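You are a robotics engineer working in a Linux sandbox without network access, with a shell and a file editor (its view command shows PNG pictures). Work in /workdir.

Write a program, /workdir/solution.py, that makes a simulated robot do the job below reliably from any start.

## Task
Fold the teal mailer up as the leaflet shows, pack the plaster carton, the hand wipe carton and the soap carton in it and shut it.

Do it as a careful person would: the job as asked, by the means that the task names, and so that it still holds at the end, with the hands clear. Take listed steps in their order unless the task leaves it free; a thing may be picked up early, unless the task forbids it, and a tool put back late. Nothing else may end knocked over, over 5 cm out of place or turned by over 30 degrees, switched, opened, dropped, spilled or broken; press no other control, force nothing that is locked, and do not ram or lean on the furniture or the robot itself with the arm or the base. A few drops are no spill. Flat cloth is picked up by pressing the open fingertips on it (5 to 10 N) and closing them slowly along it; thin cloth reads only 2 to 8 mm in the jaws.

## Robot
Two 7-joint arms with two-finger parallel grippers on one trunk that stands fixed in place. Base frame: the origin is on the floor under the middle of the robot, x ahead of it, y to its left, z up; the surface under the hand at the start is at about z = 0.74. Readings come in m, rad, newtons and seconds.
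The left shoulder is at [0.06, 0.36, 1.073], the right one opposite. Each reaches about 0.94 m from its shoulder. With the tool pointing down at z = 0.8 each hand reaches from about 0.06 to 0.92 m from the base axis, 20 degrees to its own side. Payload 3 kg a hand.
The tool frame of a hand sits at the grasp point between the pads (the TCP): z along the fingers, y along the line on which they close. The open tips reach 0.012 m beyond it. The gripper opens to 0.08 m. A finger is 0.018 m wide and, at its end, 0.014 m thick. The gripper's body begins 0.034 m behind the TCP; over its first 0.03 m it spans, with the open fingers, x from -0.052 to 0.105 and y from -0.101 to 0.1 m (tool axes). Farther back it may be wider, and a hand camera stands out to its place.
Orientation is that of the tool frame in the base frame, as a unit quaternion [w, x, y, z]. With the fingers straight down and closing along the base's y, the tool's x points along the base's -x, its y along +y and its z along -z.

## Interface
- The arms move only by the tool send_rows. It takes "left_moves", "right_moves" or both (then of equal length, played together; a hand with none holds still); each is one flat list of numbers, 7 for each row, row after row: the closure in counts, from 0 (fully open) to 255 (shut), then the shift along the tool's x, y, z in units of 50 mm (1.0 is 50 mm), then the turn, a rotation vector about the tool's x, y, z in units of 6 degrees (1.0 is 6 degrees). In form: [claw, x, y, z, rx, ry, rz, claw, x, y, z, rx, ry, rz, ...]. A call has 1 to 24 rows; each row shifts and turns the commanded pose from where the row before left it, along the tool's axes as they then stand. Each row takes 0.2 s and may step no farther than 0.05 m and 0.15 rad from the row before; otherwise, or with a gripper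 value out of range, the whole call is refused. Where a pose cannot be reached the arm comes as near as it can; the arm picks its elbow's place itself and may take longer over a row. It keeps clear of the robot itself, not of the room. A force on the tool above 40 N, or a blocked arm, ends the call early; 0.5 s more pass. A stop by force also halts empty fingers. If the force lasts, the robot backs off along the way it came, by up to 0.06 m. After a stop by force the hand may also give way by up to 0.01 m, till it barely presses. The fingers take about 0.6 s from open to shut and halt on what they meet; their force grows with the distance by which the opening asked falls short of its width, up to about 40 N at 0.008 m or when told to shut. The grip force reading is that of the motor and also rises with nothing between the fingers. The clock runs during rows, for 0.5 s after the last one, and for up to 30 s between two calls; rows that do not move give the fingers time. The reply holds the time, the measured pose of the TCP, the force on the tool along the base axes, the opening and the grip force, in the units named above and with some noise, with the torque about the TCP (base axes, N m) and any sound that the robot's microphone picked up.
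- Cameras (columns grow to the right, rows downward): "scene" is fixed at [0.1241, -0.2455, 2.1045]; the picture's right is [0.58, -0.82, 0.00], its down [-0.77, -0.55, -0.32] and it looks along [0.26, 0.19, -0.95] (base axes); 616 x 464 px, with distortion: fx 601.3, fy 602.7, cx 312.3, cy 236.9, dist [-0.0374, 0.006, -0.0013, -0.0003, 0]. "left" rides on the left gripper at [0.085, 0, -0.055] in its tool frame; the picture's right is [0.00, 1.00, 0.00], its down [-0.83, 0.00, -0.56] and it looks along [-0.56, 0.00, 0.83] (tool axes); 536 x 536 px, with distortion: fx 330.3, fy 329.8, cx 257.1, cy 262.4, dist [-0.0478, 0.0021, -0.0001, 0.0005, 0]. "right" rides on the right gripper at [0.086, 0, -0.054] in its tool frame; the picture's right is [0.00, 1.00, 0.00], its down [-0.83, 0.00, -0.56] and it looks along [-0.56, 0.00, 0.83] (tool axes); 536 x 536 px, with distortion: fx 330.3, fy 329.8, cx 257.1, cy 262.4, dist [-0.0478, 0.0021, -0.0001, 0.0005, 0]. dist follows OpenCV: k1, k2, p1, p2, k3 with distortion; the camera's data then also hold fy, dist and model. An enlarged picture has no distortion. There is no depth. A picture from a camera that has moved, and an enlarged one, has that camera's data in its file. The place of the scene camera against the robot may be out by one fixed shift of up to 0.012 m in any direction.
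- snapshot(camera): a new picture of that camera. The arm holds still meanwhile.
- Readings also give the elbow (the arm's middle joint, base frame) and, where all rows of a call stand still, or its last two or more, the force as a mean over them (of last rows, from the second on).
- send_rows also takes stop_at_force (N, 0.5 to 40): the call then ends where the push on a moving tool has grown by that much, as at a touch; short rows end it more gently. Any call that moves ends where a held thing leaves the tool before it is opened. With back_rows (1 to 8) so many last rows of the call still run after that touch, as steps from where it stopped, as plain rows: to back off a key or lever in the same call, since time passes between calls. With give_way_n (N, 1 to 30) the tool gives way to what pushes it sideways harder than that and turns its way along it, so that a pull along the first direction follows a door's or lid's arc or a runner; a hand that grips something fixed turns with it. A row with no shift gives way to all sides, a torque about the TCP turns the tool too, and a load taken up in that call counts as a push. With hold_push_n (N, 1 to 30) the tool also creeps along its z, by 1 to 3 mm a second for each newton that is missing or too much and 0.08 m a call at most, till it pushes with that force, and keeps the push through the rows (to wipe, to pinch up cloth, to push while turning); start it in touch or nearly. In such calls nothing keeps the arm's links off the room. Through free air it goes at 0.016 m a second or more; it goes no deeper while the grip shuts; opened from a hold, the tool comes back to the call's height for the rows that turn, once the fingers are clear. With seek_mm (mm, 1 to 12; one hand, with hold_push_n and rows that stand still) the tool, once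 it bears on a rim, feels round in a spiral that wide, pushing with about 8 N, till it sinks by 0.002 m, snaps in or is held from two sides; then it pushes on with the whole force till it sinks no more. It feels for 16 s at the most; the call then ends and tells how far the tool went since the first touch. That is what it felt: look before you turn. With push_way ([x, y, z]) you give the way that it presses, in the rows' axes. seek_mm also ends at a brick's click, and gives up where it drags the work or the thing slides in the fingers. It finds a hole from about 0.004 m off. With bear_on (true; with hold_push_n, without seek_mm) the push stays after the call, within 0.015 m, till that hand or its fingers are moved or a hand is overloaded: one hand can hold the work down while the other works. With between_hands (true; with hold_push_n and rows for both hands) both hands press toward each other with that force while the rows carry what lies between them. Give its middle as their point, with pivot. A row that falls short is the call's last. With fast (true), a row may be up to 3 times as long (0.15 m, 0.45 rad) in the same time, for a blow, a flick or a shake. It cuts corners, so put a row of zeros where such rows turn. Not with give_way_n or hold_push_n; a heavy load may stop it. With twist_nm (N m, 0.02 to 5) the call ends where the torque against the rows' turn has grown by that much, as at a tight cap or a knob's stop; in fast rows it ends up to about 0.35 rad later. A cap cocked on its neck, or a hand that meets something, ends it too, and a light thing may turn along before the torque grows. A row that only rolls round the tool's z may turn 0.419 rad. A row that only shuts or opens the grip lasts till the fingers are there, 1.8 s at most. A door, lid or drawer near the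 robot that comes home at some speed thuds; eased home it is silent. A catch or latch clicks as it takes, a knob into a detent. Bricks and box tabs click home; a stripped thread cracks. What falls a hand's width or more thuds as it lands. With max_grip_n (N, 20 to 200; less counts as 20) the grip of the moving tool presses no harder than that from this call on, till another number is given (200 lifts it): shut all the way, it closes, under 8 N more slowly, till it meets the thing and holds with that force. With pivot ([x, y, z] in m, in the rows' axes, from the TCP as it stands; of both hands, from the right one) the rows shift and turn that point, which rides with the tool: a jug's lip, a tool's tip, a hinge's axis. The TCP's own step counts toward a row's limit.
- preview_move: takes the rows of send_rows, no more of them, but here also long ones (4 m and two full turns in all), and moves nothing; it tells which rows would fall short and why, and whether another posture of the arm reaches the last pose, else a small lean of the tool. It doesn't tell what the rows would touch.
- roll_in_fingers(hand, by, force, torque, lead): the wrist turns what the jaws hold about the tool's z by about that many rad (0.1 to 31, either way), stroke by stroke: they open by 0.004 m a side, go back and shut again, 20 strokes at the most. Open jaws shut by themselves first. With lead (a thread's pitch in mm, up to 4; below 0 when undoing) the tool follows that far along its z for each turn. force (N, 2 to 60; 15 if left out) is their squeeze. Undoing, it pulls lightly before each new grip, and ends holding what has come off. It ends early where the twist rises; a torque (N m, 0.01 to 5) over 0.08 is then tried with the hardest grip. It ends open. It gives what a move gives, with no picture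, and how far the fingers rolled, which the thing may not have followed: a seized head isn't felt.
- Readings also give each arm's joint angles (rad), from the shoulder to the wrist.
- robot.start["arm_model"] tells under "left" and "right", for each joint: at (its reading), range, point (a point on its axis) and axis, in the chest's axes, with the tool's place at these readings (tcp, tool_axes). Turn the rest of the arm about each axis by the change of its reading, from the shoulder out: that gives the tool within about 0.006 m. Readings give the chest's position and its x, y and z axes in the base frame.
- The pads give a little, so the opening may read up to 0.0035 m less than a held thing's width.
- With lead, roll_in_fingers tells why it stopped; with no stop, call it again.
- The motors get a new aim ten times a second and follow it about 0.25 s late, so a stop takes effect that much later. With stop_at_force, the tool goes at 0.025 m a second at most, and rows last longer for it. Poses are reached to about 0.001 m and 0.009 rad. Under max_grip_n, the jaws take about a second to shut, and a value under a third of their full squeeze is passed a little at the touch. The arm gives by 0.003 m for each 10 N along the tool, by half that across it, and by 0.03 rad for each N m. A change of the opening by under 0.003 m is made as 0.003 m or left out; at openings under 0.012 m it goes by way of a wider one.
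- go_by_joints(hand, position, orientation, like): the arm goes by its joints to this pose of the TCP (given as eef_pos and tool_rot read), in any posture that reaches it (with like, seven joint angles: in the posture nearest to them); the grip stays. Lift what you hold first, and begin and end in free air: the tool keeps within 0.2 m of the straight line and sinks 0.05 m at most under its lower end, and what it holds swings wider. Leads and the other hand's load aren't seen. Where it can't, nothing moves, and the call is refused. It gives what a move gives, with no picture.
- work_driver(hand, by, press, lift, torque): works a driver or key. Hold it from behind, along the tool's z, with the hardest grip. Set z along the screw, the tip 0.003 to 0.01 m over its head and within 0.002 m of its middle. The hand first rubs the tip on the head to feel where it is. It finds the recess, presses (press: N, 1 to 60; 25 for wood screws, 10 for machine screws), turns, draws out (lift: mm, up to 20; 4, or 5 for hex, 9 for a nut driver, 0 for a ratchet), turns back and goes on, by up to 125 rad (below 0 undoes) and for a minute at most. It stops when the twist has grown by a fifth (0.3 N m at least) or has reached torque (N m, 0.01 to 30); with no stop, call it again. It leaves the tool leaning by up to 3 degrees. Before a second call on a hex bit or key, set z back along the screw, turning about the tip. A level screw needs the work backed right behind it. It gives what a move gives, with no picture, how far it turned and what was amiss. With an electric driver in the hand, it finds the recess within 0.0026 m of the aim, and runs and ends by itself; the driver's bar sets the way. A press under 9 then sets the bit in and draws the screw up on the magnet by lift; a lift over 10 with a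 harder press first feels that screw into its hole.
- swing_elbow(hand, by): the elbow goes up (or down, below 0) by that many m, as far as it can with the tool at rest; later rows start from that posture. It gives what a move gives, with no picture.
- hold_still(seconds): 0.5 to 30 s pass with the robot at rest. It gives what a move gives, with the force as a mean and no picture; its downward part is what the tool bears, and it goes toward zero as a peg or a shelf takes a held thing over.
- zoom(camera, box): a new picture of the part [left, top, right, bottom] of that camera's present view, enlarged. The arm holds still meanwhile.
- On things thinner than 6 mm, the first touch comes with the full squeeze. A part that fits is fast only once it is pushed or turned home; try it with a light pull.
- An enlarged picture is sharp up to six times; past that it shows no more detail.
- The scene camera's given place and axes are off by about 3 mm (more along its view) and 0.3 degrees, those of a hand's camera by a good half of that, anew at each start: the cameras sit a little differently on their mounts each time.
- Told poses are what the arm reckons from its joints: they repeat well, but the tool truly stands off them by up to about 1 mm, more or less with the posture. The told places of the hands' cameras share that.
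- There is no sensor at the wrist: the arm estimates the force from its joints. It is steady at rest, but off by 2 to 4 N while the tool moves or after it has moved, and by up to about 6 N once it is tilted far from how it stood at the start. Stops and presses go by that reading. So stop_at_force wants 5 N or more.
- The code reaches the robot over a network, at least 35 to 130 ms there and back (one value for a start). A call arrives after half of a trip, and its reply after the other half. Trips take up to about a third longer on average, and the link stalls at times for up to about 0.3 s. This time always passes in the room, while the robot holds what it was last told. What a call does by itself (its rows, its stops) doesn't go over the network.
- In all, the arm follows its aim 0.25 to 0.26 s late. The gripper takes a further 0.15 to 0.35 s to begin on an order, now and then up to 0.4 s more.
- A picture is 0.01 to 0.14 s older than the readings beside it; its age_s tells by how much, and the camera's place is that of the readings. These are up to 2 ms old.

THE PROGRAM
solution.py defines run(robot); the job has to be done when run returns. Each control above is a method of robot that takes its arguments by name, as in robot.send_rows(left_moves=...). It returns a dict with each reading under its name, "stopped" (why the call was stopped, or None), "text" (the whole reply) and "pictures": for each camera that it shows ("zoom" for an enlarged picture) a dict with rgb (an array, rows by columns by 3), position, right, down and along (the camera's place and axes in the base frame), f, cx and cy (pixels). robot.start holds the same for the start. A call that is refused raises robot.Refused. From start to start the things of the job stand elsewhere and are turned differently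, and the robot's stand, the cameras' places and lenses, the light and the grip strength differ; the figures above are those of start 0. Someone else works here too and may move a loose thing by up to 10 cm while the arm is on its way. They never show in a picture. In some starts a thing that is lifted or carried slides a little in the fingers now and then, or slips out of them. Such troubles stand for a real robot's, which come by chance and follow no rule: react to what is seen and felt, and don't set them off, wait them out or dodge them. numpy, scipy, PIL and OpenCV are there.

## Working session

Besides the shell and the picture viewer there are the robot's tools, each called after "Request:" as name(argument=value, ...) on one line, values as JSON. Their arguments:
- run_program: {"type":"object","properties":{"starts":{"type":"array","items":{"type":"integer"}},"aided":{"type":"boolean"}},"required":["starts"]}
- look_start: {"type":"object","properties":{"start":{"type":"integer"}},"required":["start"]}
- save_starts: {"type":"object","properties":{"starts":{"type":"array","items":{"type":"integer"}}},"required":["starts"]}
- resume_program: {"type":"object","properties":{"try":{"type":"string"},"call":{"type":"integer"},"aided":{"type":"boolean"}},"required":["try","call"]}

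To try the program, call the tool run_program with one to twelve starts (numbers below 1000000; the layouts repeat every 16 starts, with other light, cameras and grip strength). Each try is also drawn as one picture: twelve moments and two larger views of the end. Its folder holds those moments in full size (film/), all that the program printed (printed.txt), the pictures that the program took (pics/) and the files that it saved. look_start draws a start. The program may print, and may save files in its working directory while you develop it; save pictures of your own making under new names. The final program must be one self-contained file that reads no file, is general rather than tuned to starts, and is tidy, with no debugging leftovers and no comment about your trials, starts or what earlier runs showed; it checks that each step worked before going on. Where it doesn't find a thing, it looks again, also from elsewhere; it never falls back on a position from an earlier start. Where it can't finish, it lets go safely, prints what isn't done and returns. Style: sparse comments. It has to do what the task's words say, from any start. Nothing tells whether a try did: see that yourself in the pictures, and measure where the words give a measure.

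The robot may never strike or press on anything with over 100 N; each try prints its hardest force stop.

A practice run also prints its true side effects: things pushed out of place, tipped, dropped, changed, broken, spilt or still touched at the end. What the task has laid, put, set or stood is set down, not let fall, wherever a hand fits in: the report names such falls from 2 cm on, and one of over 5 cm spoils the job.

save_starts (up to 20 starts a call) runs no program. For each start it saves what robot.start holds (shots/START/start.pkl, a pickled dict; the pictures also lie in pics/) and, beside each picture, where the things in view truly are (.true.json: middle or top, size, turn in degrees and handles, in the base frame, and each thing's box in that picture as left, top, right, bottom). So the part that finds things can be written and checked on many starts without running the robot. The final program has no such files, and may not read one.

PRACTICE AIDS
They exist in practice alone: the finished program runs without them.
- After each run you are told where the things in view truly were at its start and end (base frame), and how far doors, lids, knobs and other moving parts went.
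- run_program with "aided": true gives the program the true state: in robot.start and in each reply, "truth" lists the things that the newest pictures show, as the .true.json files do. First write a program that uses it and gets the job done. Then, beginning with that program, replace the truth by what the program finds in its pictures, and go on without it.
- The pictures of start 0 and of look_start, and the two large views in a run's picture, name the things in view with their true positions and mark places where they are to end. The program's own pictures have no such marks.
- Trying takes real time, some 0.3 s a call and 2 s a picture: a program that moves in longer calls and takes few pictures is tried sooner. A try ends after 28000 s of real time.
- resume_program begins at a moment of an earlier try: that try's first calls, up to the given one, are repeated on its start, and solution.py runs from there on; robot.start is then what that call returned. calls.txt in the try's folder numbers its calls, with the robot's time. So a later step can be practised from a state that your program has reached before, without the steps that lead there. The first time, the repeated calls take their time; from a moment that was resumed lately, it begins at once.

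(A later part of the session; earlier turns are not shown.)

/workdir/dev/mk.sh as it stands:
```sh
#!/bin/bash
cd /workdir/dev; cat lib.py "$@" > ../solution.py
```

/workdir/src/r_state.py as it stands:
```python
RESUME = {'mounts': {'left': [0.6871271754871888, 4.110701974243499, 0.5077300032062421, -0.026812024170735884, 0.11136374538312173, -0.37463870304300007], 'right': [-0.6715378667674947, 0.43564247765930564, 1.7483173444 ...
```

```bash
cd /workdir && cat src/c_poses.py && sed -n 1,290p src/d_job.py
```

```text
# Fingers are held a little askew wherever they press, so that they touch with one corner.
PLUMB = upright(-90)
HOLDING = rz(8) @ ry(5) @ rx(-31) @ upright(90)
BACKING = rz(4) @ ry(2) @ rx(-28) @ upright(90)
LEADING_CORNER = TIP * [-1, 1, 1]
LID_HINGE = np.array([0, 60, 59.5])


def corner(frame, point, axes, toward=(0, 0, -1)):
    """The pose that puts at point the corner of the shut fingertips that reaches farthest along toward."""
    signs = np.append(np.sign(np.array(toward) @ axes[:, :2] + 1e-9), 1)
    return frame.pose(point - axes @ (signs * TIP), axes)


def pusher(crease, y, z, lean=0):
    """Shut fingers outside a flap, their leading corner at y, z. The flap lies along -y of crease."""
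    axes = rz(-4) @ ry(-2) @ rx(lean - 2) @ PLUMB
    return crease.pose((0, y, z) - axes @ LEADING_CORNER, axes)


def on_face(crease, angle, radius, lean):
    return pusher(crease, -radius * cos(angle) - 1.5 * sin(angle), 1.5 + radius * sin(angle) - 1.5 * cos(angle), lean)


def behind_flap(crease, length, angle, lap=12):
    """Leaning fingers that carry a flap's edge while it is low and push on its face once it is steep."""
    lean = np.interp(angle, [70, 120], [28, 32])
    if angle >= 90 - lean:
        return on_face(crease, angle, length - lap, lean)
    y = -length * cos(angle) - 1.5 * sin(angle) + lap * sin(lean)
    z = 1.5 + length * sin(angle) - 1.5 * cos(angle) - lap * cos(lean)
    return pusher(crease, y, max(z, 1.5 + 18 * sin(lean)), lean)


def on_tuck(box, hinge, slope, x, out=36, lean=0):
    """Jaws across the tuck flap, which starts at hinge (y, z) and rises at slope."""
    axes = rx(slope - 90) @ ry(lean) @ upright(180)
    return box.pose((x, hinge[0] + out * cos(slope), hinge[1] + out * sin(slope)), axes)


def on_front(box, side, angle, lift=0, out=40, aside=1):
    """Jaws across the front wall, set and leaning away from the side that is worked on."""
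    axes = rx(90 - angle) @ ry(-side * 20 * aside) @ upright(90 + 90 * side)
    return box.pose((-side * (10 + 40 * aside), -59 - out * cos(angle), 1.5 + out * sin(angle) + lift), axes)


def behind_ear(box, side, wall, wall_angle, angle):
    """Shut fingers on the outer face of an ear; wall is -1 for the front and 1 for the back, under the wing."""
    early = np.interp(angle, [30, 110], [1, 0]) * (wall > 0)
    axes = rx(22 + 8 * early) @ ry(side * (20 + 8 * early)) @ PLUMB if wall > 0 else ry(side * 18) @ PLUMB
    wall_angle += 6 * np.clip(angle / 30, 0, 1) * (wall_angle < 82)
    up = np.array([0, wall * cos(wall_angle), sin(wall_angle)])
    inward, outward = np.array([0, -wall * sin(wall_angle), cos(wall_angle)]), np.array([side, 0, 0])
    along, normal = outward * cos(angle) + inward * sin(angle), inward * cos(angle) - outward * sin(angle)
    x, y, z = normal @ axes
    standoff = 1.5 + 9 * abs(x) + 15 * abs(y) + max(0, -19 * z)
    tip = np.array([side * 97.3, wall * 59, 1.5]) + 34 * up + (36 + 6 * early) * along - standoff * normal
    return box.pose(tip - TIP[2] * axes[:, 2], axes)


def astride_side(box, side, inside, z, jaws, lean=0):
    """Jaws across a side wall, the leading edge of the inner fingertip that far inside its crease."""
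    offset = ry(side * lean) @ [-side * (jaws / 2 + TIP[1]), 0, -TIP[2]]
    return box.pose((side * (100.7 - inside), 0, z) - offset, ry(side * lean) @ PLUMB)


def behind_side(box, side, outer, roll, jaws):
    """The inner finger on the outside of a side flap that stands at outer and is curled by roll."""
    slope = outer + roll
    reach, lap = (62, 15) if slope < 90 else (48, 0)
    inside = min(3, roll / 3) - 61 * cos(outer) - reach * cos(slope)
    z = 61 * sin(outer) + reach * sin(slope) - lap
    return astride_side(box, side, inside, z, jaws, np.interp(slope, [90, 135], [20, 0]))


def round_curl(box, side, outer):
    """Leaning jaws round a side flap that is curled already, the outer finger on its outer wall."""
    return astride_side(box, side, 38 - 44 * cos(outer), 24.5 + 44 * sin(outer), 32, 30)


def at_wing(box, side, outside, ahead, jaws=46, slope=90):
    """Level jaws pointing in from the side; the front finger's tip is outside the wing's crease and ahead of the lid."""
    up, forward = np.array([0, cos(slope), sin(slope)]), np.array([0, -sin(slope), cos(slope)])
    place = np.array([side * (89.5 + outside + TIP[2]), 61.6, 59.4]) + 66 * up + (ahead - jaws / 2) * forward
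    return box.pose(place, tool((-side, 0, 0), up))


def behind_lid(box, slope, gap=0):
    normal = np.array([0, sin(slope), -cos(slope)])
    return corner(box, LID_HINGE + (0, 100 * cos(slope), 100 * sin(slope)) + (1.5 + gap) * normal, BACKING, -normal)


def tuck_spot(slope, tuck, radius, gap=0):
    """Where (y, z) a fingertip touches the outside of the tuck flap, with the lid at slope."""
    way = slope + tuck
    gap += 1.5 + max(0, 14 * sin(208 - way))
    return LID_HINGE[1:] + (114.6 * cos(slope) + radius * cos(way) + gap * sin(way),
                            114.6 * sin(slope) + radius * sin(way) - gap * cos(way))


def over_lid(box, spot, jaws, finger=-1, lean=28):
    """Open jaws leaning to the front, the inner corner of the front (-1) or the rear (1) fingertip at spot."""
    along, across = np.array([0, sin(lean), -cos(lean)]), np.array([0, cos(lean), sin(lean)])
    return box.pose((0, *spot) - finger * jaws / 2 * across - TIP[2] * along, rz(3) @ tool(along, (-1, 0, 0)))


def in_nook(blank, pair, side, gap, z, turn=45):
    """Upright fingers, corner first, in one of two opposite nooks of the flat blank between an ear and a side flap."""
    x, y = np.array([153, 56.5]) + TIP[:2].sum() * cos(45) + gap
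    return blank.pose((side * x, -side * pair * y, z), upright(turn))


def plan_drags(blank, goal):
    """Lists of places to drag the blank along, each with the pair of nooks that keeps the arms apart."""
    drags, hub = [], goal.sub(0, 55).origin
    while len(drags) < 4:
        want = wrap(goal.yaw - blank.yaw)
        lines = {pair: (blank.yaw - 23 * pair) % 180 for pair in SIDES}
        turns = {pair: np.clip(want, 19 - line, 161 - line) for pair, line in lines.items() if 16 < line < 164}
        pair = min(turns, key=lambda pair: abs(want - turns[pair]))
        turn, start = turns[pair], blank.sub(0, 55)
        stops = [start] + [Frame(500, hub[1], blank.yaw + turn * part) for part in (0, 1) if abs(want) > 15]
        stops += [goal.sub(0, 55)] * int(abs(want - turn) < 1)
        places = [a.toward(b, part).sub(0, -55) for a, b in zip(stops, stops[1:]) for part in np.linspace(
            0, 1, 2 + int(np.linalg.norm(b.origin - a.origin) / 20 + abs(wrap(b.yaw - a.yaw)) / 6))[1:]]
        drags.append((pair, [blank] + places))
        if abs(want - turn) < 1:
            break
        blank = places[-1]
    return drags


def clearance(points, name, carton):
    """How far a carton lies from the nearest of some points."""
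    beyond = np.abs(carton.local(points)[:, :2]) - np.array(CARTONS[name][:2]) / 2
    return np.linalg.norm(np.maximum(beyond, 0), axis=1).min()
WORKER = {1: 'right', -1: 'left'}
SIDE_NAMES = {1: 'right', -1: 'left'}
# name: (x in the box where it is lowered, x where it is let go, height of the TCP there)
PACKING = {'plaster carton': (-41, -41, 27.5), 'hand wipe carton': (11, -13, 33.5), 'soap carton': (39, 39, 33.5)}
GRIP_HEIGHT = 20
EAR_FOLDED = 76


class Job:
    def __init__(self, robot):
        self.robot, self.arms = robot, Arms(robot)
        self.move, self.hop = self.arms.move, self.arms.hop
        self.mounts = {hand: np.zeros(6) for hand in HANDS}
        self.mailer, self.cartons, self.span = Mailer(Frame(540, -60, 0)), {}, None

    @property
    def box(self):
        return self.mailer.frame

    @property
    def fold(self):
        return self.mailer.fold

    def view(self, hand):
        return View(self.robot.snapshot(camera=hand)['pictures'][hand], hand, self.mounts[hand])

    def views(self, poses):
        self.reach(poses, jaws=80)
        return [self.view(hand) for hand in poses]

    def survey_poses(self, shift=0):
        return {hand: (np.array([540 - abs(shift), shift - 60 + 287 * s, 330]), rx(19 * s) @ upright(90 * s))
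                for hand, s in HANDS.items()}

    def look_poses(self, turn=0):
        points = np.vstack(self.mailer.outlines())
        x, y, z = (points.min(axis=0) + points.max(axis=0)) / 2
        return {hand: (np.array([min(x, 570) + 140 * cos(100 + turn), y + 140 * s * sin(100 + turn), 270 + 0.6 * z]),
                       upright((100 + turn) * s)) for hand, s in HANDS.items()}

    def rest_pose(self, hand):
        return np.array([450, self.box.origin[1] + 400 * HANDS[hand], 300]), upright(100 * HANDS[hand])

    def reach(self, goals, jaws=0):
        """Bring hands to their work and the other one out of the way; if the arms meet, part them first."""
        goals = {hand: goals.get(hand) or self.rest_pose(hand) for hand in HANDS}
        try:
            self.hop(goals, jaws)
        except Snag:
            self.hop({hand: self.rest_pose(hand) for hand in HANDS})
            self.arms.elbows_out()
            self.hop(goals, jaws)
        self.arms.elbows_out()

    def look(self, *creases):
        for turn in (0, 25):
            mailer = locate(self.mailer, self.views(self.look_poses(turn)), creases)
            if mailer is None:
                self.mailer = search(self.mailer, self.views(self.survey_poses(turn)))
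                continue
            moved, self.mailer = np.linalg.norm(mailer.frame.origin - self.box.origin), mailer
            if moved < 50 or turn:
                return
        raise GiveUp('finding the mailer')

    def achieve(self, what, done, action, creases=(), tries=3):
        """Do a step, look, and do it again until it is seen to have worked."""
        while not done():
            tries -= 1
            if tries < 0:
                raise GiveUp(what)
            try:
                action()
            except Snag as snag:
                print('%s: %s' % (what, snag))
                self.arms.let_go()
            self.look(*creases)

    def lies_at(self, place, within=15):
        return np.linalg.norm(self.box.origin - place.origin) < within and abs(wrap(self.box.yaw - place.yaw)) < 5

    def get_bearings(self):
        """Find the work area, the blank and the cartons, and calibrate the cameras on the blank."""
        for hand, pose in self.survey_poses().items():
            self.arms.unfold(hand, pose)
        for shift in (0, 60, -60):
            views = self.views(self.survey_poses(shift))
            self.span = table_end(views[1], -1), table_end(views[0], 1)
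            self.mailer = search(self.mailer, views)
            if None not in self.span and mismatch(self.mailer, views) < 0.3:
                break
        else:
            raise GiveUp('finding the mailer')
        x, y, _ = self.box.point((0, 55, 0))
        views += self.views({hand: (np.array([min(x, 570) - 90, y + 190 * s, 300]), upright(180))
                             for hand, s in HANDS.items()})
        views += self.views(self.look_poses())
        self.mailer, self.mounts = calibrate(shuffle(self.mailer, views, (4, 2)), views)
        if mismatch(self.mailer, views) > 0.3:
            raise GiveUp('finding the mailer')
        for name in CARTONS:
            self.find(name, views)

    def find(self, name, views=()):
        place, miss = find_carton(name, views, self.span)
        for shift in (0, -90, 90):
            if miss < 6:
                break
            place, miss = find_carton(name, self.views(self.survey_poses(shift)), self.span)
        if place is None:
            raise GiveUp('finding the ' + name)
        self.cartons[name] = place

    def pick(self, name):
        """Take a carton across its width, looking again from just above it. Returns the hand."""
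        place = self.cartons[name]
        hand = 'left' if place.origin[1] > self.box.origin[1] else 'right'

        def above(z):
            middle = 180 - 15 * HANDS[hand]
            return place.point((0, 0, z)), upright(middle + wrap(place.yaw - middle, 180))

        self.reach({hand: above(130)}, jaws=80)
        for z in (110, 90, 90, 90):
            seen, miss = find_carton(name, [self.view(hand)], self.span)
            if seen is None:
                raise Snag('the %s is not where it was seen' % name)
            moved, place = np.linalg.norm(seen.origin - place.origin), seen
            self.cartons[name] = place
            if moved < 6 and miss < 3 and z < 100:
                break
            self.move({hand: above(z - 30 * (z > 100))})
        self.move({hand: above(36)})
        self.move({hand: above(GRIP_HEIGHT)}, step=5, retries=0, stop_at_force=12)
        self.move({hand: above(GRIP_HEIGHT)}, jaws=0, wait=3)
        if abs(self.arms.opening(hand) + 1.5 - CARTONS[name][1]) > 4:
            raise Snag('the %s is not held across its width' % name)
        self.move({hand: above(48)}, step=15)
        return hand

    def park(self, name, place):
        hand = self.pick(name)
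        spot = place.point((0, 0, 0)), upright(place.yaw)
        self.move({hand: at_height(spot, 48)}, step=30)
        self.move({hand: at_height(spot, GRIP_HEIGHT + 1)}, step=7)
        self.move({hand: at_height(spot, GRIP_HEIGHT + 1)}, jaws=80, wait=3)
        self.move({hand: at_height(spot, 90)})
        self.cartons[name] = place

    def working_room(self, flat, upright_place):
        """Points on the table that the mailer or a fingertip will pass over."""
        blank = PATTERN.point[::3]
        blank = np.vstack([blank, blank * 0.6, blank * 0.25])
        room = [flat.point(np.vstack([blank, [(0, 325, 0), (50, 320, 0), (22, -165, 0)]]))]
        for pair, places in plan_drags(self.box, flat):
            room += [place.point(blank) for place in places]
            room += [[in_nook(place, pair, side, 15, 0)[0] for side in SIDES] for place in (places[0], places[-1])]
        room += [flat.toward(upright_place, part).point(blank[blank[:, 1] < 130]) for part in np.linspace(0, 1, 9)]
        room += [upright_place.point([(side * x, y, 0) for side in SIDES for x in (245, 280) for y in (-50, -20)])]
        return np.vstack(room)

    def make_room(self, room):
        """Set the cartons that lie in the way aside."""
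        for name in list(CARTONS) * 3:
            here = self.cartons[name]
            if clearance(room, name, here) > 15:
                continue
            others = np.array([place.point((x, 0, 0)) for other, place in self.cartons.items() if other != name
                               for x in (-25, 0, 25)])

            def cost(spot):
                lack = max(0, 35 - clearance(room, name, spot)) + max(0, 62 - clearance(others, name, spot))
                return 30 * lack + np.linalg.norm(spot.origin - here.origin)

            left = here.origin[1] > self.box.origin[1]
            ys = self.span[1] - np.arange(32, 200, 15) if left else self.span[0] + np.arange(42, 200, 15)
            spot = min((Frame(x, y, 180) for x in range(430, 700, 20) for y in ys), key=cost)
            try:
                self.park(name, spot)
                self.find(name, [self.view('left' if left else 'right')])
            except Snag as snag:
                print('setting the %s aside: %s' % (name, snag))
                self.arms.let_go()
                self.find(name)
            self.looked = False

    def drag_blank(self, goal):
        """Carry the flat blank between a fingertip of each hand, just clear of the table."""
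        pair, places = plan_drags(self.box, goal)[0]
        sides = dict(zip(HANDS, sorted(SIDES, key=lambda side: -in_nook(self.box, pair, side, 0, 0)[0][1])))
        yaw = self.box.yaw + sum(wrap(b.yaw - a.yaw) for a, b in zip(places, places[1:])) / 2
        turns = {hand: 45 + 90 * round((azimuth - yaw - 45) / 90) for hand, azimuth in zip(HANDS, (135, 205))}
        lift = dict.fromkeys(HANDS, 13.5)

        def ways(*stops):
            return {hand: [in_nook(place, pair, sides[hand], gap, lift[hand] + z, turns[hand])
                           for place, gap, z in stops] for hand in HANDS}

        self.reach({hand: way[0] for hand, way in ways((self.box, 8, 50)).items()})
        self.move(ways((self.box, 8, 7)))
        self.move(ways((self.box, 8, 0), (self.box, 5, 0)), step=2)
        for hand in HANDS:
            lift[hand] += 13.5 - self.arms.pose(hand)[0][2]
        self.move(ways((self.box, 2, 0), *[(place, 2, 0) for place in places]))
        self.move(ways((places[-1], 7, 1), (places[-1], 7, 90)))
        self.mailer.frame = places[-1]

    def press(self, hand, frame, x, y, axes, force):
        """Hold the card down with a fingertip; the arm gives by about 1 mm for 2.7 N."""
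        self.move({hand: corner(frame, (x, y, 7), axes)})
        idle, z = self.arms.force(hand)[2], 3 - force / 2.8
        for _ in range(3):
            self.move({hand: corner(frame, (x, y, z), axes)}, step=2)
            lack = force - self.arms.force(hand)[2] + idle
            if lack < 2.5:
                return
            z -= lack / 2.6

    def felt(self, hand, crease):
        p, axes = self.arms.pose(hand)
        return crease.local(p + axes @ LEADING_CORNER)

    def overfold(self, hand, crease, length, start, top, dwell):
        """Card springs back by about half, and less when it is held a while."""
        self.move({hand: [behind_flap(crease, length, a) for a in (*np.arange(start, top - 10, 9), top - 10,
                                                                   top - 6, top - 3, top)]})
        if dwell:
            self.arms.dwell(dwell)
        self.move({hand: [behind_flap(crease, length, a) for a in range(top - 10, 50, -12)]
                   + [pusher(crease, -length, 45, 28)]})

    def raise_tuck(self):
        """Prise the tuck flap up by its edge; it is the handle for the long walls."""
        crease, length, bite = self.box.sub(0, 231.6, 180), 52, 6.5
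        if self.fold['tuck'] > 16:
            self.reach({'left': pusher(crease, -90, 110, 28), 'right': corner(crease, (0, 56, 110), HOLDING)})
            self.press('right', crease, 0, 56, HOLDING, 16)
            self.move({'left': pusher(crease, -72, 11, 28)})
            self.overfold('left', crease, length, self.fold['tuck'] - 4, 120, 0)
            return self.fold.update(tuck=57)
        self.reach({'left': pusher(crease, -length - 30, 110), 'right': corner(crease, (0, 56, 110), HOLDING)})
        self.move({'left': [pusher(crease, -length - 8, 50), pusher(crease, -length - 5, 4)]})
        self.move({'left': pusher(crease, -length - 5, -1.5)}, step=2)
        table = self.felt('left', crease)[2]
        self.press('right', crease, 0, 56, HOLDING, 19)
        y = -length + bite + 1
        for _ in range(3):
            self.move({'left': pusher(crease, y, table)}, step=2)
            edge = self.felt('left', crease)[1]
            if y - edge > bite - 1:
                break
            y = edge + bite + 1
        crease = crease.sub(0, edge + length)

        def arc(angle, depth, lean=0):
            return pusher(crease, (depth - length) * cos(angle), table + (length - depth) * sin(angle), lean)

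        # The edge slips off the finger at first, but keeps enough of a kink for a second bite.
        self.move({'left': [arc(a, bite) for a in np.linspace(0, 30, 9)[1:]]})
        self.move({'left': [arc(a, depth) for a, depth in zip(np.linspace(30, 9, 6), (bite, bite, bite, 3, 0, -4))]
                   + [raised(arc(0, -5), 3)]})
        self.move({'left': [raised(arc(0, depth), 0.3) for depth in (-4, 5)]}, step=2)
        self.move({'left': [raised(arc(a, np.interp(a, [16, 40], [5, 13]), np.interp(a, [0, 16], [0, 28])), 0.3)
                            for a in (4, 8, 12, 16, 22, 30, 40, 50, 60)]})
        self.move({'right': raised(self.arms.told['right'], 2)}, step=2)
        self.overfold('left', crease, length, 68, 120, 0)
        self.fold.update(tuck=57)

    def tuck_hinge(self):
        """The y and z of the tuck flap's crease, and the flap's slope."""
        back, slope = self.fold['back'], self.fold['back'] + self.fold['lid']
        return ((59 + 58 * cos(back) + 114.6 * cos(slope), 1.5 + 58 * sin(back) + 114.6 * sin(slope)),
                slope + self.fold['tuck'])

    def hoist(self, spot, axes, crease, x, top, twist, low):
        """Hold the card down at spot and swing what lies beyond the crease up by the tuck flap, then down to low."""
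        box, (hinge, slope) = self.box, self.tuck_hinge()
        slope, start = max(65, slope), np.degrees(np.arctan2(hinge[1] - 1.5, hinge[0] - crease))

        def swung(angle, out=36):
            place = crease + (231.3 - crease) * cos(angle), 1.5 + (231.3 - crease) * sin(angle)
            return on_tuck(box, place, np.interp(angle, [start, top], [slope, twist]), x, out)

        self.reach({'left': on_tuck(box, hinge, slope, x, 120), 'right': corner(box, (*spot, 110), axes)},
                   jaws={'left': 36, 'right': 0})
        self.press('right', box, *spot, axes, 15.5)
        self.move({'left': on_tuck(box, hinge, slope, x)}, step=20)
        self.pinch('left')
        self.move({'left': [swung(a) for a in (*np.arange(start + 5, top, 5), *np.arange(top, low - 1, -5))]})
        self.move({'left': swung(low)}, jaws=50, wait=3)
```

```bash
cd /workdir && sed -n 290,570p src/d_job.py && cat src/z_dev.py && cat dev/res.py && cat src/mk.sh
```

```text
        self.move({'left': swung(low)}, jaws=50, wait=3)
        self.move({'left': swung(low, 110)})

    def pinch(self, hand):
        self.move({hand: self.arms.told[hand]}, jaws=0, wait=3)
        if self.arms.opening(hand) > 7:
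            raise Snag('the %s hand holds more than the card' % hand)

    def crease_front(self):
        axes = rz(6) @ ry(3) @ rx(22) @ PLUMB
        self.hoist((0, -88), axes, -59, 30, 60, 110, 15)
        self.move({'right': corner(self.box, (0, -88, 3.5), axes)}, step=2)
        self.move({'right': corner(self.box, (0, -135, 60), axes)}, step=15)
        self.fold.update(front=18)

    def fold_front(self):
        crease = self.box.sub(22, -59)
        self.reach({'right': pusher(crease, -90, 110, 28), 'left': corner(crease, (0, 72, 110), HOLDING)})
        self.press('left', crease, 0, 72, HOLDING, 16)
        self.move({'right': pusher(crease, -80, 30, 28)})
        self.move({'right': [pusher(crease, -75, 11, 28), behind_flap(crease, 58, 18)]}, step=15)
        self.overfold('right', crease, 58, 18, 148, 6)
        self.fold.update(front=83)

    def crease_back(self):
        self.hoist((-38, -26), rz(6) @ ry(3) @ rx(-3) @ PLUMB, 59, 50, 85, 105, 45)
        self.fold.update(back=35, lid=0, tuck=35)

    def fold_back(self):
        """Push the back wall over from under the lid."""
        crease, axes = self.box.sub(-36, 59, 180), rz(6) @ ry(3) @ rx(-3) @ PLUMB
        self.reach({'left': pusher(crease, -215, 45, 38), 'right': corner(self.box, (-38, -26, 110), axes)})
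        self.press('right', self.box, -38, -26, axes, 16)
        self.move({'left': pusher(crease, -150, 45, 38)})
        self.move({'left': pusher(crease, -12, 50, 40)}, step=8)
        self.move({'left': [on_face(crease, a, 52, 42) for a in np.linspace(98, 139, 12)]})
        self.arms.dwell(6)
        self.move({'left': [on_face(crease, a, 52, 42) for a in range(133, 80, -12)] + [pusher(crease, -170, 45, 38)]},
                  step=20)
        self.fold.update(back=68, lid=-27, tuck=33)

    def hold_front(self, side, worker=None, aside=1):
        """Pinch the front wall with the hand that does not work on this side; returns the hand and its poses."""
        hand, angle = WORKER[-side], self.fold['front']

        def held(lift=-2, out=40, box=self.box, angle=max(90, angle + 1)):
            return on_front(box, side, angle, lift, out, aside)

        self.reach({hand: held(0, 110, self.box.sub(0, -30 * (aside < 1)), angle), WORKER[side]: worker},
                   jaws={hand: 36, WORKER[side]: 0})
        self.move({hand: [held(0, 90, angle=angle), held(0, angle=angle)]}, step=20)
        self.pinch(hand)
        self.move({hand: held()}, step=3)
        return hand, held

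    def leave_front(self, hand, held):
        self.move({hand: held(0, box=self.box)}, jaws=36, wait=3)
        self.move({hand: [held(0, 90, self.box), held(0, 150, self.box.sub(0, -40))]})

    def carry(self, goal, aside):
        hand, held = self.hold_front(1, aside=aside)
        self.move({hand: [held(2, box=self.box.toward(goal, part)) for part in np.linspace(0, 1, 17)[1:]]
                   + [held(0, box=goal)]})
        self.mailer.frame = goal
        self.leave_front(hand, held)

    def fold_ears(self, side):
        box, hand = self.box, WORKER[side]
        grip = self.hold_front(side, box.pose((side * 210, -70, 160), PLUMB))
        for wall, name, wall_angle in ((-1, 'front ear', 90), (1, 'back ear', self.fold['back'] - 3)):
            if self.fold[name, side] > EAR_FOLDED:
                continue
            way = [behind_ear(box, side, wall, wall_angle, a) for a in (-12, *range(0, 91, 15), *range(100, 151, 10))]
            beside = way[0][0] + box.axes @ (side * 45, 0, 0), way[0][1]
            self.move({hand: [raised(beside, 70), beside] + way})
            self.arms.dwell(4)
            way = [behind_ear(box, side, wall, wall_angle, a) for a in np.linspace(150, 50, 7)[1:]]
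            self.move({hand: way + [raised(way[-1], 70)]})
            self.fold[name, side] = 86
        self.move({hand: box.pose((side * 210, -70, 160), PLUMB)})
        self.leave_front(*grip)

    def raise_side(self, side):
        """Lift the box a little, so that a finger gets under the side flap, and stand the flap up."""
        hand, crease = WORKER[side], self.box.sub(side * 100.7, -31 - 14 * side, side * 90)
        holder, held = self.hold_front(side, pusher(crease, -150, 110, 28))
        self.move({holder: held(42), hand: pusher(crease, -150, 20, 28)}, step=20)
        self.move({hand: [pusher(crease, -135, 10.5, 28)] + [behind_flap(crease, 125, a, 15) for a in (9, 14)]}, step=8)
        self.move({holder: [held(lift) for lift in (30, 20, 12, 6, 2, 0, -2)]})
        self.move({hand: [behind_flap(crease, 128 - 0.2 * a, a, 15) for a in np.linspace(14, 88, 15)]})
        self.move({hand: [behind_flap(crease, 113, a, 15) for a in np.linspace(88, 36, 7)] + [pusher(crease, -130, 75, 28)]})
        self.fold['outer', side] = 39
        self.leave_front(holder, held)

    def hold_tuck(self, side, worker):
        """Stand the back wall upright by twisting the tuck flap; its ear would jam the side flap otherwise."""
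        hand, box, (hinge, slope) = WORKER[-side], self.box, self.tuck_hinge()

        def held(out=34, hinge=(106, 166), slope=120):
            p, axes = on_tuck(box, hinge, slope, -side * 50, out, -side * 20)
            return p, axes @ rz(90 - 90 * side)

        self.reach({hand: held(100, hinge, slope), WORKER[side]: worker}, jaws={hand: 60, WORKER[side]: 0})
        self.move({hand: held(34, hinge, slope)}, step=20)
        self.pinch(hand)
        self.move({hand: held()}, step=8)
        return hand, held

    def roll_side(self, side):
        """Curl the side flap over the ears, then lock it."""
        box, hand, outer = self.box.sub(0, -4), WORKER[side], self.fold['outer', side]
        curled, by_tuck = self.fold['top', side] + self.fold['inner', side] > 40, self.fold['back'] < 81
        if curled:
            way = [round_curl(box, side, a) for a in np.linspace(outer - 12, 88, 12)]
        else:
            way = [behind_side(box, side, a, 0, 0) for a in np.linspace(outer - 6, 88, 8)]
            way += [behind_side(box, side, 90, a, 0) for a in (10, 20, 30, 45)]
        ready = way[0][0] + box.axes @ (side * 25, 0, 45), way[0][1]
        holder, held = self.hold_tuck(side, ready) if by_tuck else self.hold_front(side, ready)
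        self.move({hand: way}, jaws=32 * curled, step=15)
        if not curled:
            self.move({hand: [behind_side(box, side, 90, 45, width) for width in (12, 24, 36, 46)]}, jaws=46, wait=2)
            self.move({hand: [behind_side(box, side, 90, a, 46) for a in (55, 65, 75, 85)]})
        self.lock_side(box, side)
        if by_tuck:
            self.move({holder: held()}, jaws=60, wait=3)
            self.move({holder: held(100)})
        else:
            self.leave_front(holder, held)

    def lock_side(self, box, side):
        """Squeeze the curled flap to line its tabs up, and press on it with the palm until they click."""
        hand = WORKER[side]
        wide = self.arms.jaws[hand]

        def astride(jaws, z):
            return astride_side(box, side, 13 + 0.83 * jaws, z, jaws)

        self.move({hand: astride(wide, 24)}, step=6, retries=0)
        self.move({hand: astride(wide, 18)}, step=3)
        self.move({hand: [astride(width, 18) for width in np.linspace(wide, 9, 5)[1:]]}, jaws=0, wait=3)
        self.arms.clicked = False
        for _ in range(8):
            self.move({hand: astride(9, 17)}, jaws=0, step=4, wait=5, max_grip_n=20)
            self.move({hand: astride(9, 8)}, step=1.2)
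            self.move({hand: astride(9, 7)}, jaws=26, step=0.2, max_grip_n=200)
            if self.arms.clicked:
                self.fold.update({'front': 88, 'back': 88, ('outer', side): 90, ('top', side): 85, ('inner', side): 95,
                                  ('front ear', side): 90, ('back ear', side): 90})
                break
            self.move({hand: astride(9, 17)}, step=4)
        else:
            self.move({hand: astride(70, 24)}, jaws=76, step=12)
            self.fold.update({('outer', side): 50, ('top', side): 43, ('inner', side): 70})
        self.move({hand: raised(self.arms.told[hand], 100)})

    def pack(self, name):
        """Set a carton on the floor of the box; the second one pushes the first aside to make room."""
        hand = self.pick(name)
        box, (x, end, z) = self.box, PACKING[name]
        p, axes = self.arms.told[hand]
        held, miss = find_carton(name, [self.view(hand)], self.span, p[2] - GRIP_HEIGHT)
        slid = np.clip((held.origin - p) @ axes[:, 0], -20, 20) if miss < 3 else 0

        def at(x, z):
            return box.pose((x, 6 + slid, z), PLUMB)

        self.move({hand: [at(HANDS[hand] * -200, 48), at(HANDS[hand] * -170, 95), at(x, 95)]}, step=30)
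        self.move({hand: at(x, z + 12)}, step=20)
        self.move({hand: [at(x, z), at(end, z)]}, step=5)
        self.move({hand: at(end, z)}, jaws=self.arms.opening(hand) + 9, wait=3)
        self.move({hand: [at(end, 90), box.pose((0, -25, 140), PLUMB)]})
        self.move({hand: self.arms.told[hand]}, jaws=80, wait=2)
        self.cartons[name] = box.sub(end, 6, 90)
        self.find_packed(name, self.view(hand))

    def find_packed(self, name, view):
        place, miss = find_carton(name, [view], self.span, 3)
        if place is None:
            raise Snag('the %s is not in the box' % name)
        self.cartons[name] = place

    def packed(self, name):
        return np.all(np.abs(self.box.local(self.cartons[name].origin)[:2]) < (75, 30))

    def fold_wing(self, side):
        """Sweep the wing forward with one finger, then squeeze it toward the lid between both."""
        box, hand, slope = self.box, WORKER[side], min(65, self.fold['back'] + self.fold['lid'])

        def at(*numbers, **others):
            return at_wing(box, side, *numbers, **others)

        grip = self.hold_front(side, at(120, -32, slope=slope), aside=0.35)
        self.move({hand: at(36, -32, slope=slope)}, step=20, jaws=46)
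        self.move({hand: [at(36, -14, slope=a) for a in np.linspace(slope, 90, 4)]}, step=12)
        self.move({hand: [at(*spot) for spot in ((36, 0), (34, 12), (29, 26), (20, 34), (10, 35), (2, 34), (-8, 33),
                                                 (-18, 32), (-27, 30))]}, step=8)
        self.move({hand: [at(-30, 25, 32), at(-34, 17, 18)]}, jaws=18, step=4, wait=3)
        self.arms.dwell(6)
        self.move({hand: at(-28, 32)}, jaws=46, step=4, wait=1)
        self.move({hand: [at(-15, 36), at(5, 36), at(90, 36)]}, step=15)
        self.fold['wing', side] = 90
        self.leave_front(*grip)

    def tip_lid(self):
        """Crease the lid forward, so that it hangs over the box."""
        slope = self.fold['back'] + self.fold['lid']
        self.reach({'left': behind_lid(self.box, slope, 25)})
        self.move({'left': [behind_lid(self.box, a) for a in np.linspace(slope, 150, 15)]}, wait=3)
        self.move({'left': [behind_lid(self.box, a) for a in np.linspace(150, 100, 6)]})
        self.fold.update(lid=26)

    def shut_lid(self):
        """One hand backs the box. The other steers the tuck flap in with one finger and presses the lid with the other."""
        box, now = self.box, (self.fold['back'] + self.fold['lid'], self.fold['tuck'])

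        def backing(y, z):
            return corner(box, (0, y, z), BACKING, (0, -1, -1))

        self.reach({'left': backing(85, 130)})
        self.move({'left': backing(70, 28)})
        self.move({'left': backing(61.5, 28)}, step=4)
        self.arms.elbows_out()
        self.hop({'right': over_lid(box, tuck_spot(*now, 32, 25), 42)}, jaws=42)
        spots = [tuck_spot(*np.maximum(now, stage), 32) for stage in (now, (124, 52), (130, 62), (133, 72), (135, 84),
                                                                      (137, 96), (139, 108), (141, 116), (146, 116))]
        spots += [tuck_spot(*stage) for stage in ((151, 116, 31), (155, 114, 29), (159, 110, 26), (163, 104, 23))]
        self.move({'right': [over_lid(box, spot, 42) for spot in spots]}, step=6)
        y, z = spots[-1] + (42 * cos(28), 42 * sin(28) - 3)
        self.move({'right': over_lid(box, (y, z), 42, 1)}, step=3)
        self.move({'right': [over_lid(box, (y, z), width, 1) for width in (42, 52, 62, 72)]}, jaws=72, wait=2)
        self.move({'right': over_lid(box, (y - 10, 66), 72, 1, 20)}, step=5)
        self.move({'right': over_lid(box, (y - 10, 58), 72, 1, 20)}, step=2)
        self.arms.dwell(5)
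        self.move({'right': over_lid(box, (y - 20, 110), 72, 1, 20), 'left': backing(80, 40)}, step=6)
        self.fold.update(lid=90, tuck=90)

    def folded(self, what, crease, angle, action, *others, tries=3):
        self.achieve(what, lambda: self.fold[crease] > angle, action, (crease,) + others, tries)

    def fold_up(self):
        middle = np.clip(np.mean(self.span), -110, 0)
        flat, facing = Frame(510, middle - 50, -20), Frame(530, middle, -90)
        if self.fold['tuck'] < 10:
            self.looked = True
            self.make_room(self.working_room(flat, facing))
            if not self.looked:
                self.look()
            self.achieve('laying the blank ready', lambda: self.lies_at(flat), lambda: self.drag_blank(flat), tries=7)
        if self.fold['back'] < 20:
            self.folded('raising the tuck flap', 'tuck', 42, self.raise_tuck, tries=5)
        self.folded('creasing the front wall', 'front', 12, self.crease_front, 'tuck')
        self.folded('folding the front wall up', 'front', 76, self.fold_front)
        self.folded('creasing the back wall', 'back', 22, self.crease_back, 'lid', 'tuck')
        self.folded('folding the back wall up', 'back', 60, self.fold_back, 'lid', 'tuck')
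        if self.fold['wing', 1] < 45:
            self.achieve('turning the mailer', lambda: self.lies_at(facing, 30), lambda: self.carry(facing, 1))
        for side in SIDES:
            ears = ('front ear', side), ('back ear', side)
            self.achieve('folding the %s ears in' % SIDE_NAMES[side],
                         lambda: min(self.fold[ear] for ear in ears) > EAR_FOLDED, lambda: self.fold_ears(side), ears)
        for side in SIDES:
            outer, top, inner = ('outer', side), ('top', side), ('inner', side)
            self.folded('raising the %s side wall' % SIDE_NAMES[side], outer, 25, lambda: self.raise_side(side))
            self.achieve('locking the %s side wall' % SIDE_NAMES[side],
                         lambda: self.fold[outer] > 82 and self.fold[top] + self.fold[inner] > 160,
                         lambda: self.roll_side(side), (outer, top, inner, 'back', 'lid', 'tuck'))

    def fill(self):
        for name in PACKING:
            self.achieve('packing the ' + name, lambda: self.packed(name), lambda: self.pack(name), tries=4)

    def shut(self):
        for side in SIDES:
            self.folded('folding the %s wing in' % SIDE_NAMES[side], ('wing', side), 83,
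                        lambda: self.fold_wing(side), 'lid', 'tuck')
        place = Frame(510, -30, -20)
        self.achieve('turning the box', lambda: self.lies_at(place, 30), lambda: self.carry(place, 0.35), ('lid', 'tuck'))
        self.folded('tipping the lid forward', 'lid', 15, self.tip_lid, 'tuck')
        self.folded('shutting the lid', 'lid', 84, self.shut_lid, 'tuck')
import pickle, time
np.set_printoptions(precision=1, suppress=True, linewidth=220)
TN = {'front wall': 'front', 'back wall': 'back', 'lid': 'lid', 'tuck flap': 'tuck'}
for _s, _n in ((1, 'right'), (-1, 'left')):
    for _a, _b in (('front ear', 'front ear'), ('back ear', 'back ear'), ('lid wing', 'wing'), ('outer wall', 'outer'), ('wall top', 'top'), ('inner wall', 'inner')): TN[_n + ' ' + _a] = (_b, _s)
def short(n): return n[0].upper() if isinstance(n, str) else 'lr'[n[1] > 0] + ''.join(w[0] for w in n[0].split())
def true_state(truth, old):
    T = {t['name'].replace('teal mailer ', ''): t for t in truth}
    if 'teal mailer' not in T: return None
    PIV = {'left outer wall': (-100.7, 0), 'right outer wall': (100.7, 0), 'front wall': (0, -59), 'back wall': (0, 59)}
    FL = {'left wall top': (-158.7, 0), 'right wall top': (158.7, 0), 'left inner wall': (-165.6, 0), 'right inner wall': (165.6, 0), 'lid': (0, 117), 'tuck flap': (0, 231.6)}
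    A = [(0, 0)]; B = [T['teal mailer']['centre'][:2]]
    for n, v in {**PIV, **FL}.items():
        if n in T and (n in PIV or T[n]['pivot'][2] < 0.7425): A.append(v); B.append(T[n]['pivot'][:2])
    A = np.array(A); B = 1000 * np.array(B); a = A - A.mean(0); c = B - B.mean(0)
    y = np.degrees(np.arctan2((a[:, 0] * c[:, 1] - a[:, 1] * c[:, 0]).sum(), (a * c).sum())) if len(A) > 2 else T['teal mailer']['yaw']
    m = Mailer(Frame(*(B.mean(0) - rz(y)[:2, :2] @ A.mean(0)), y), {**old.fold, **{TN[n]: t['now'] for n, t in T.items() if n in TN}})
    m.tilt = T['teal mailer']['tilt']; m.seen = [TN[n] for n in T if n in TN]; return m
class Spy:
    """Logs pictures, truth and moves."""
    def __init__(s, robot): s.r = robot; s.start = robot.start; s.shots = []; s.log = open('moves.txt', 'w'); s.job = None; s.n = 0; s.old = {}; s.clock = 0
    def __getattr__(s, k):
        def f(**kw):
            r = getattr(s.r, k)(**kw); s.n += 1; s.clock = r.get('clock', s.clock)
            if k == 'snapshot':
                p = dict(r['pictures'][kw['camera']]); s.shots.append(dict(n=s.n, cam=kw['camera'], pic=p, truth=r.get('truth') or [])); return r
            import sys; fr = sys._getframe(1)
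            while fr.f_code.co_name in ('send', 'move', 'hop', 'dwell', 'pinch', 'press', 'reach'): fr = fr.f_back
            o = '%d t%.0f %s:%d' % (s.n, s.clock, fr.f_code.co_name, fr.f_lineno); B = s.job.box
            for h in HANDS:
                if h + '_moves' in kw or k != 'send_rows' or r[h + '_eef_pos'][2] < 0.9:
                    p = 1000 * np.array(r[h + '_eef_pos']) - TABLE
                    o += ' %s%s e%.1f F%s o%.0f' % (h[0], B.local(p).round().astype(int), np.linalg.norm(p - s.job.arms.told[h][0]), (np.array(r[h + '_contact_force']) @ B.axes).round().astype(int), 1000 * r[h + '_opening'])
            m = true_state(r.get('truth') or [], s.job.mailer)
            if m:
                new = {n: m.fold[n] for n in m.seen if abs(m.fold[n] - s.old.get(n, 0)) >= 1.5}; s.old.update(new)
                o += ' ' + ' '.join('%s=%.0f' % (short(n), v) for n, v in new.items()) + ' M%s %.0f t%d' % (B.local(m.frame.origin)[:2].round().astype(int), wrap(m.frame.yaw - B.yaw), m.tilt)
            for ln in r['text'].split('\n'):
                if ln.strip() and not ln.startswith(('clock', 'left_', 'right_', 'chest', 'left joints', 'right joints', 'stopped', 'stops so far')): o += ' | ' + ln[:140]
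            if r['stopped']: o += ' STOP ' + r['stopped'][:90]
            print(o, file=s.log, flush=True); return r
        return f
USE_TRUTH = True
def run(robot):
    spy = Spy(robot); job = spy.job = Job(spy); looks = []; out = open('looks.txt', 'w'); G = globals(); real = G.get('locate')
    def loc(mailer, views, creases):
        shots = spy.shots[-len(views):]; t = true_state(sum((s['truth'] for s in shots), []), mailer); t0 = time.time()
        m = real(mailer, views, creases) if real else None
        looks.append(dict(shots=[s['n'] for s in shots], prior=(*mailer.frame.origin[:2], mailer.frame.yaw, dict(mailer.fold)), creases=creases, mounts=job.mounts, span=job.span, cartons={n: (*f.origin[:2], f.yaw) for n, f in job.cartons.items()}, true=t and (*t.frame.origin[:2], t.frame.yaw, t.fold, t.seen, t.tilt)))
        b = t if USE_TRUTH else m or mailer
        o = 'look@%d t%.0f (%.0f %.0f %.1f) ' % (spy.n, spy.clock, *b.frame.origin[:2], b.frame.yaw) + ' '.join('%s=%.0f' % (short(n), b.fold[n]) for n in b.fold if n in creases or abs(b.fold[n] - mailer.fold[n]) > 3)
        if m and t: o += ' ERR %s %.1f ' % (t.frame.local(m.frame.origin)[:2], wrap(m.frame.yaw - t.frame.yaw)) + ' '.join('%s%+.0f' % (short(n), m.fold[n] - t.fold[n]) for n in t.seen if abs(m.fold[n] - t.fold[n]) > 3)
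        print(o + ('' if m or not real else ' LOST'), file=out, flush=True)
        return Mailer(t.frame, t.fold) if USE_TRUTH else m
    G['locate'] = loc
    try:
        if robot.start['clock'] > 1:
            st = RESUME; spy.n = st['n']; job.mounts, job.span = {h: np.array(v) for h, v in st['mounts'].items()}, st['span']; job.cartons = {n: Frame(*v) for n, v in st['cartons'].items()}; job.mailer = Mailer(Frame(*st['prior'][:3]), st['prior'][3]); G.get('EXP') or job.look(*st['creases'])
        else: job.get_bearings()
        if G.get('EXP'): return EXP(job, spy)
        job.fold_up(); job.fill(); job.shut(); print('DONE')
    except (GiveUp, Snag) as e: print('GAVE UP', repr(e)); job.arms.let_go()
    finally:
        pickle.dump(dict(shots=spy.shots, looks=looks), open('log.pkl', 'wb'))
"""res.py RUN CALL: write src/r_state.py for resuming at the look that ends at CALL."""
import sys, pickle
run, call = sys.argv[1], int(sys.argv[2])
looks = pickle.load(open('/workdir/runs/%s/log.pkl' % run, 'rb'))['looks']
l = [l for l in looks if l['shots'][-1] <= call][-1]
st = dict(mounts={h: [float(x) for x in v] for h, v in l['mounts'].items()}, span=[float(s) for s in l['span']], cartons={n: [float(x) for x in v] for n, v in l['cartons'].items()},
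          prior=[float(x) for x in l['true'][:3]] + [{k: float(v) for k, v in l['true'][3].items()}], creases=l['creases'], n=call)
open('/workdir/src/r_state.py', 'w').write('RESUME = ' + repr(st) + '\n'); print(l['shots'], st['prior'][:3])
#!/bin/bash
cd /workdir/src; python3 - "$@" <<'PY'
import sys
open('../solution.py', 'w').write('\n\n'.join(open(f).read().strip('\n') + '\n' for f in sys.argv[1:]))
PY
```

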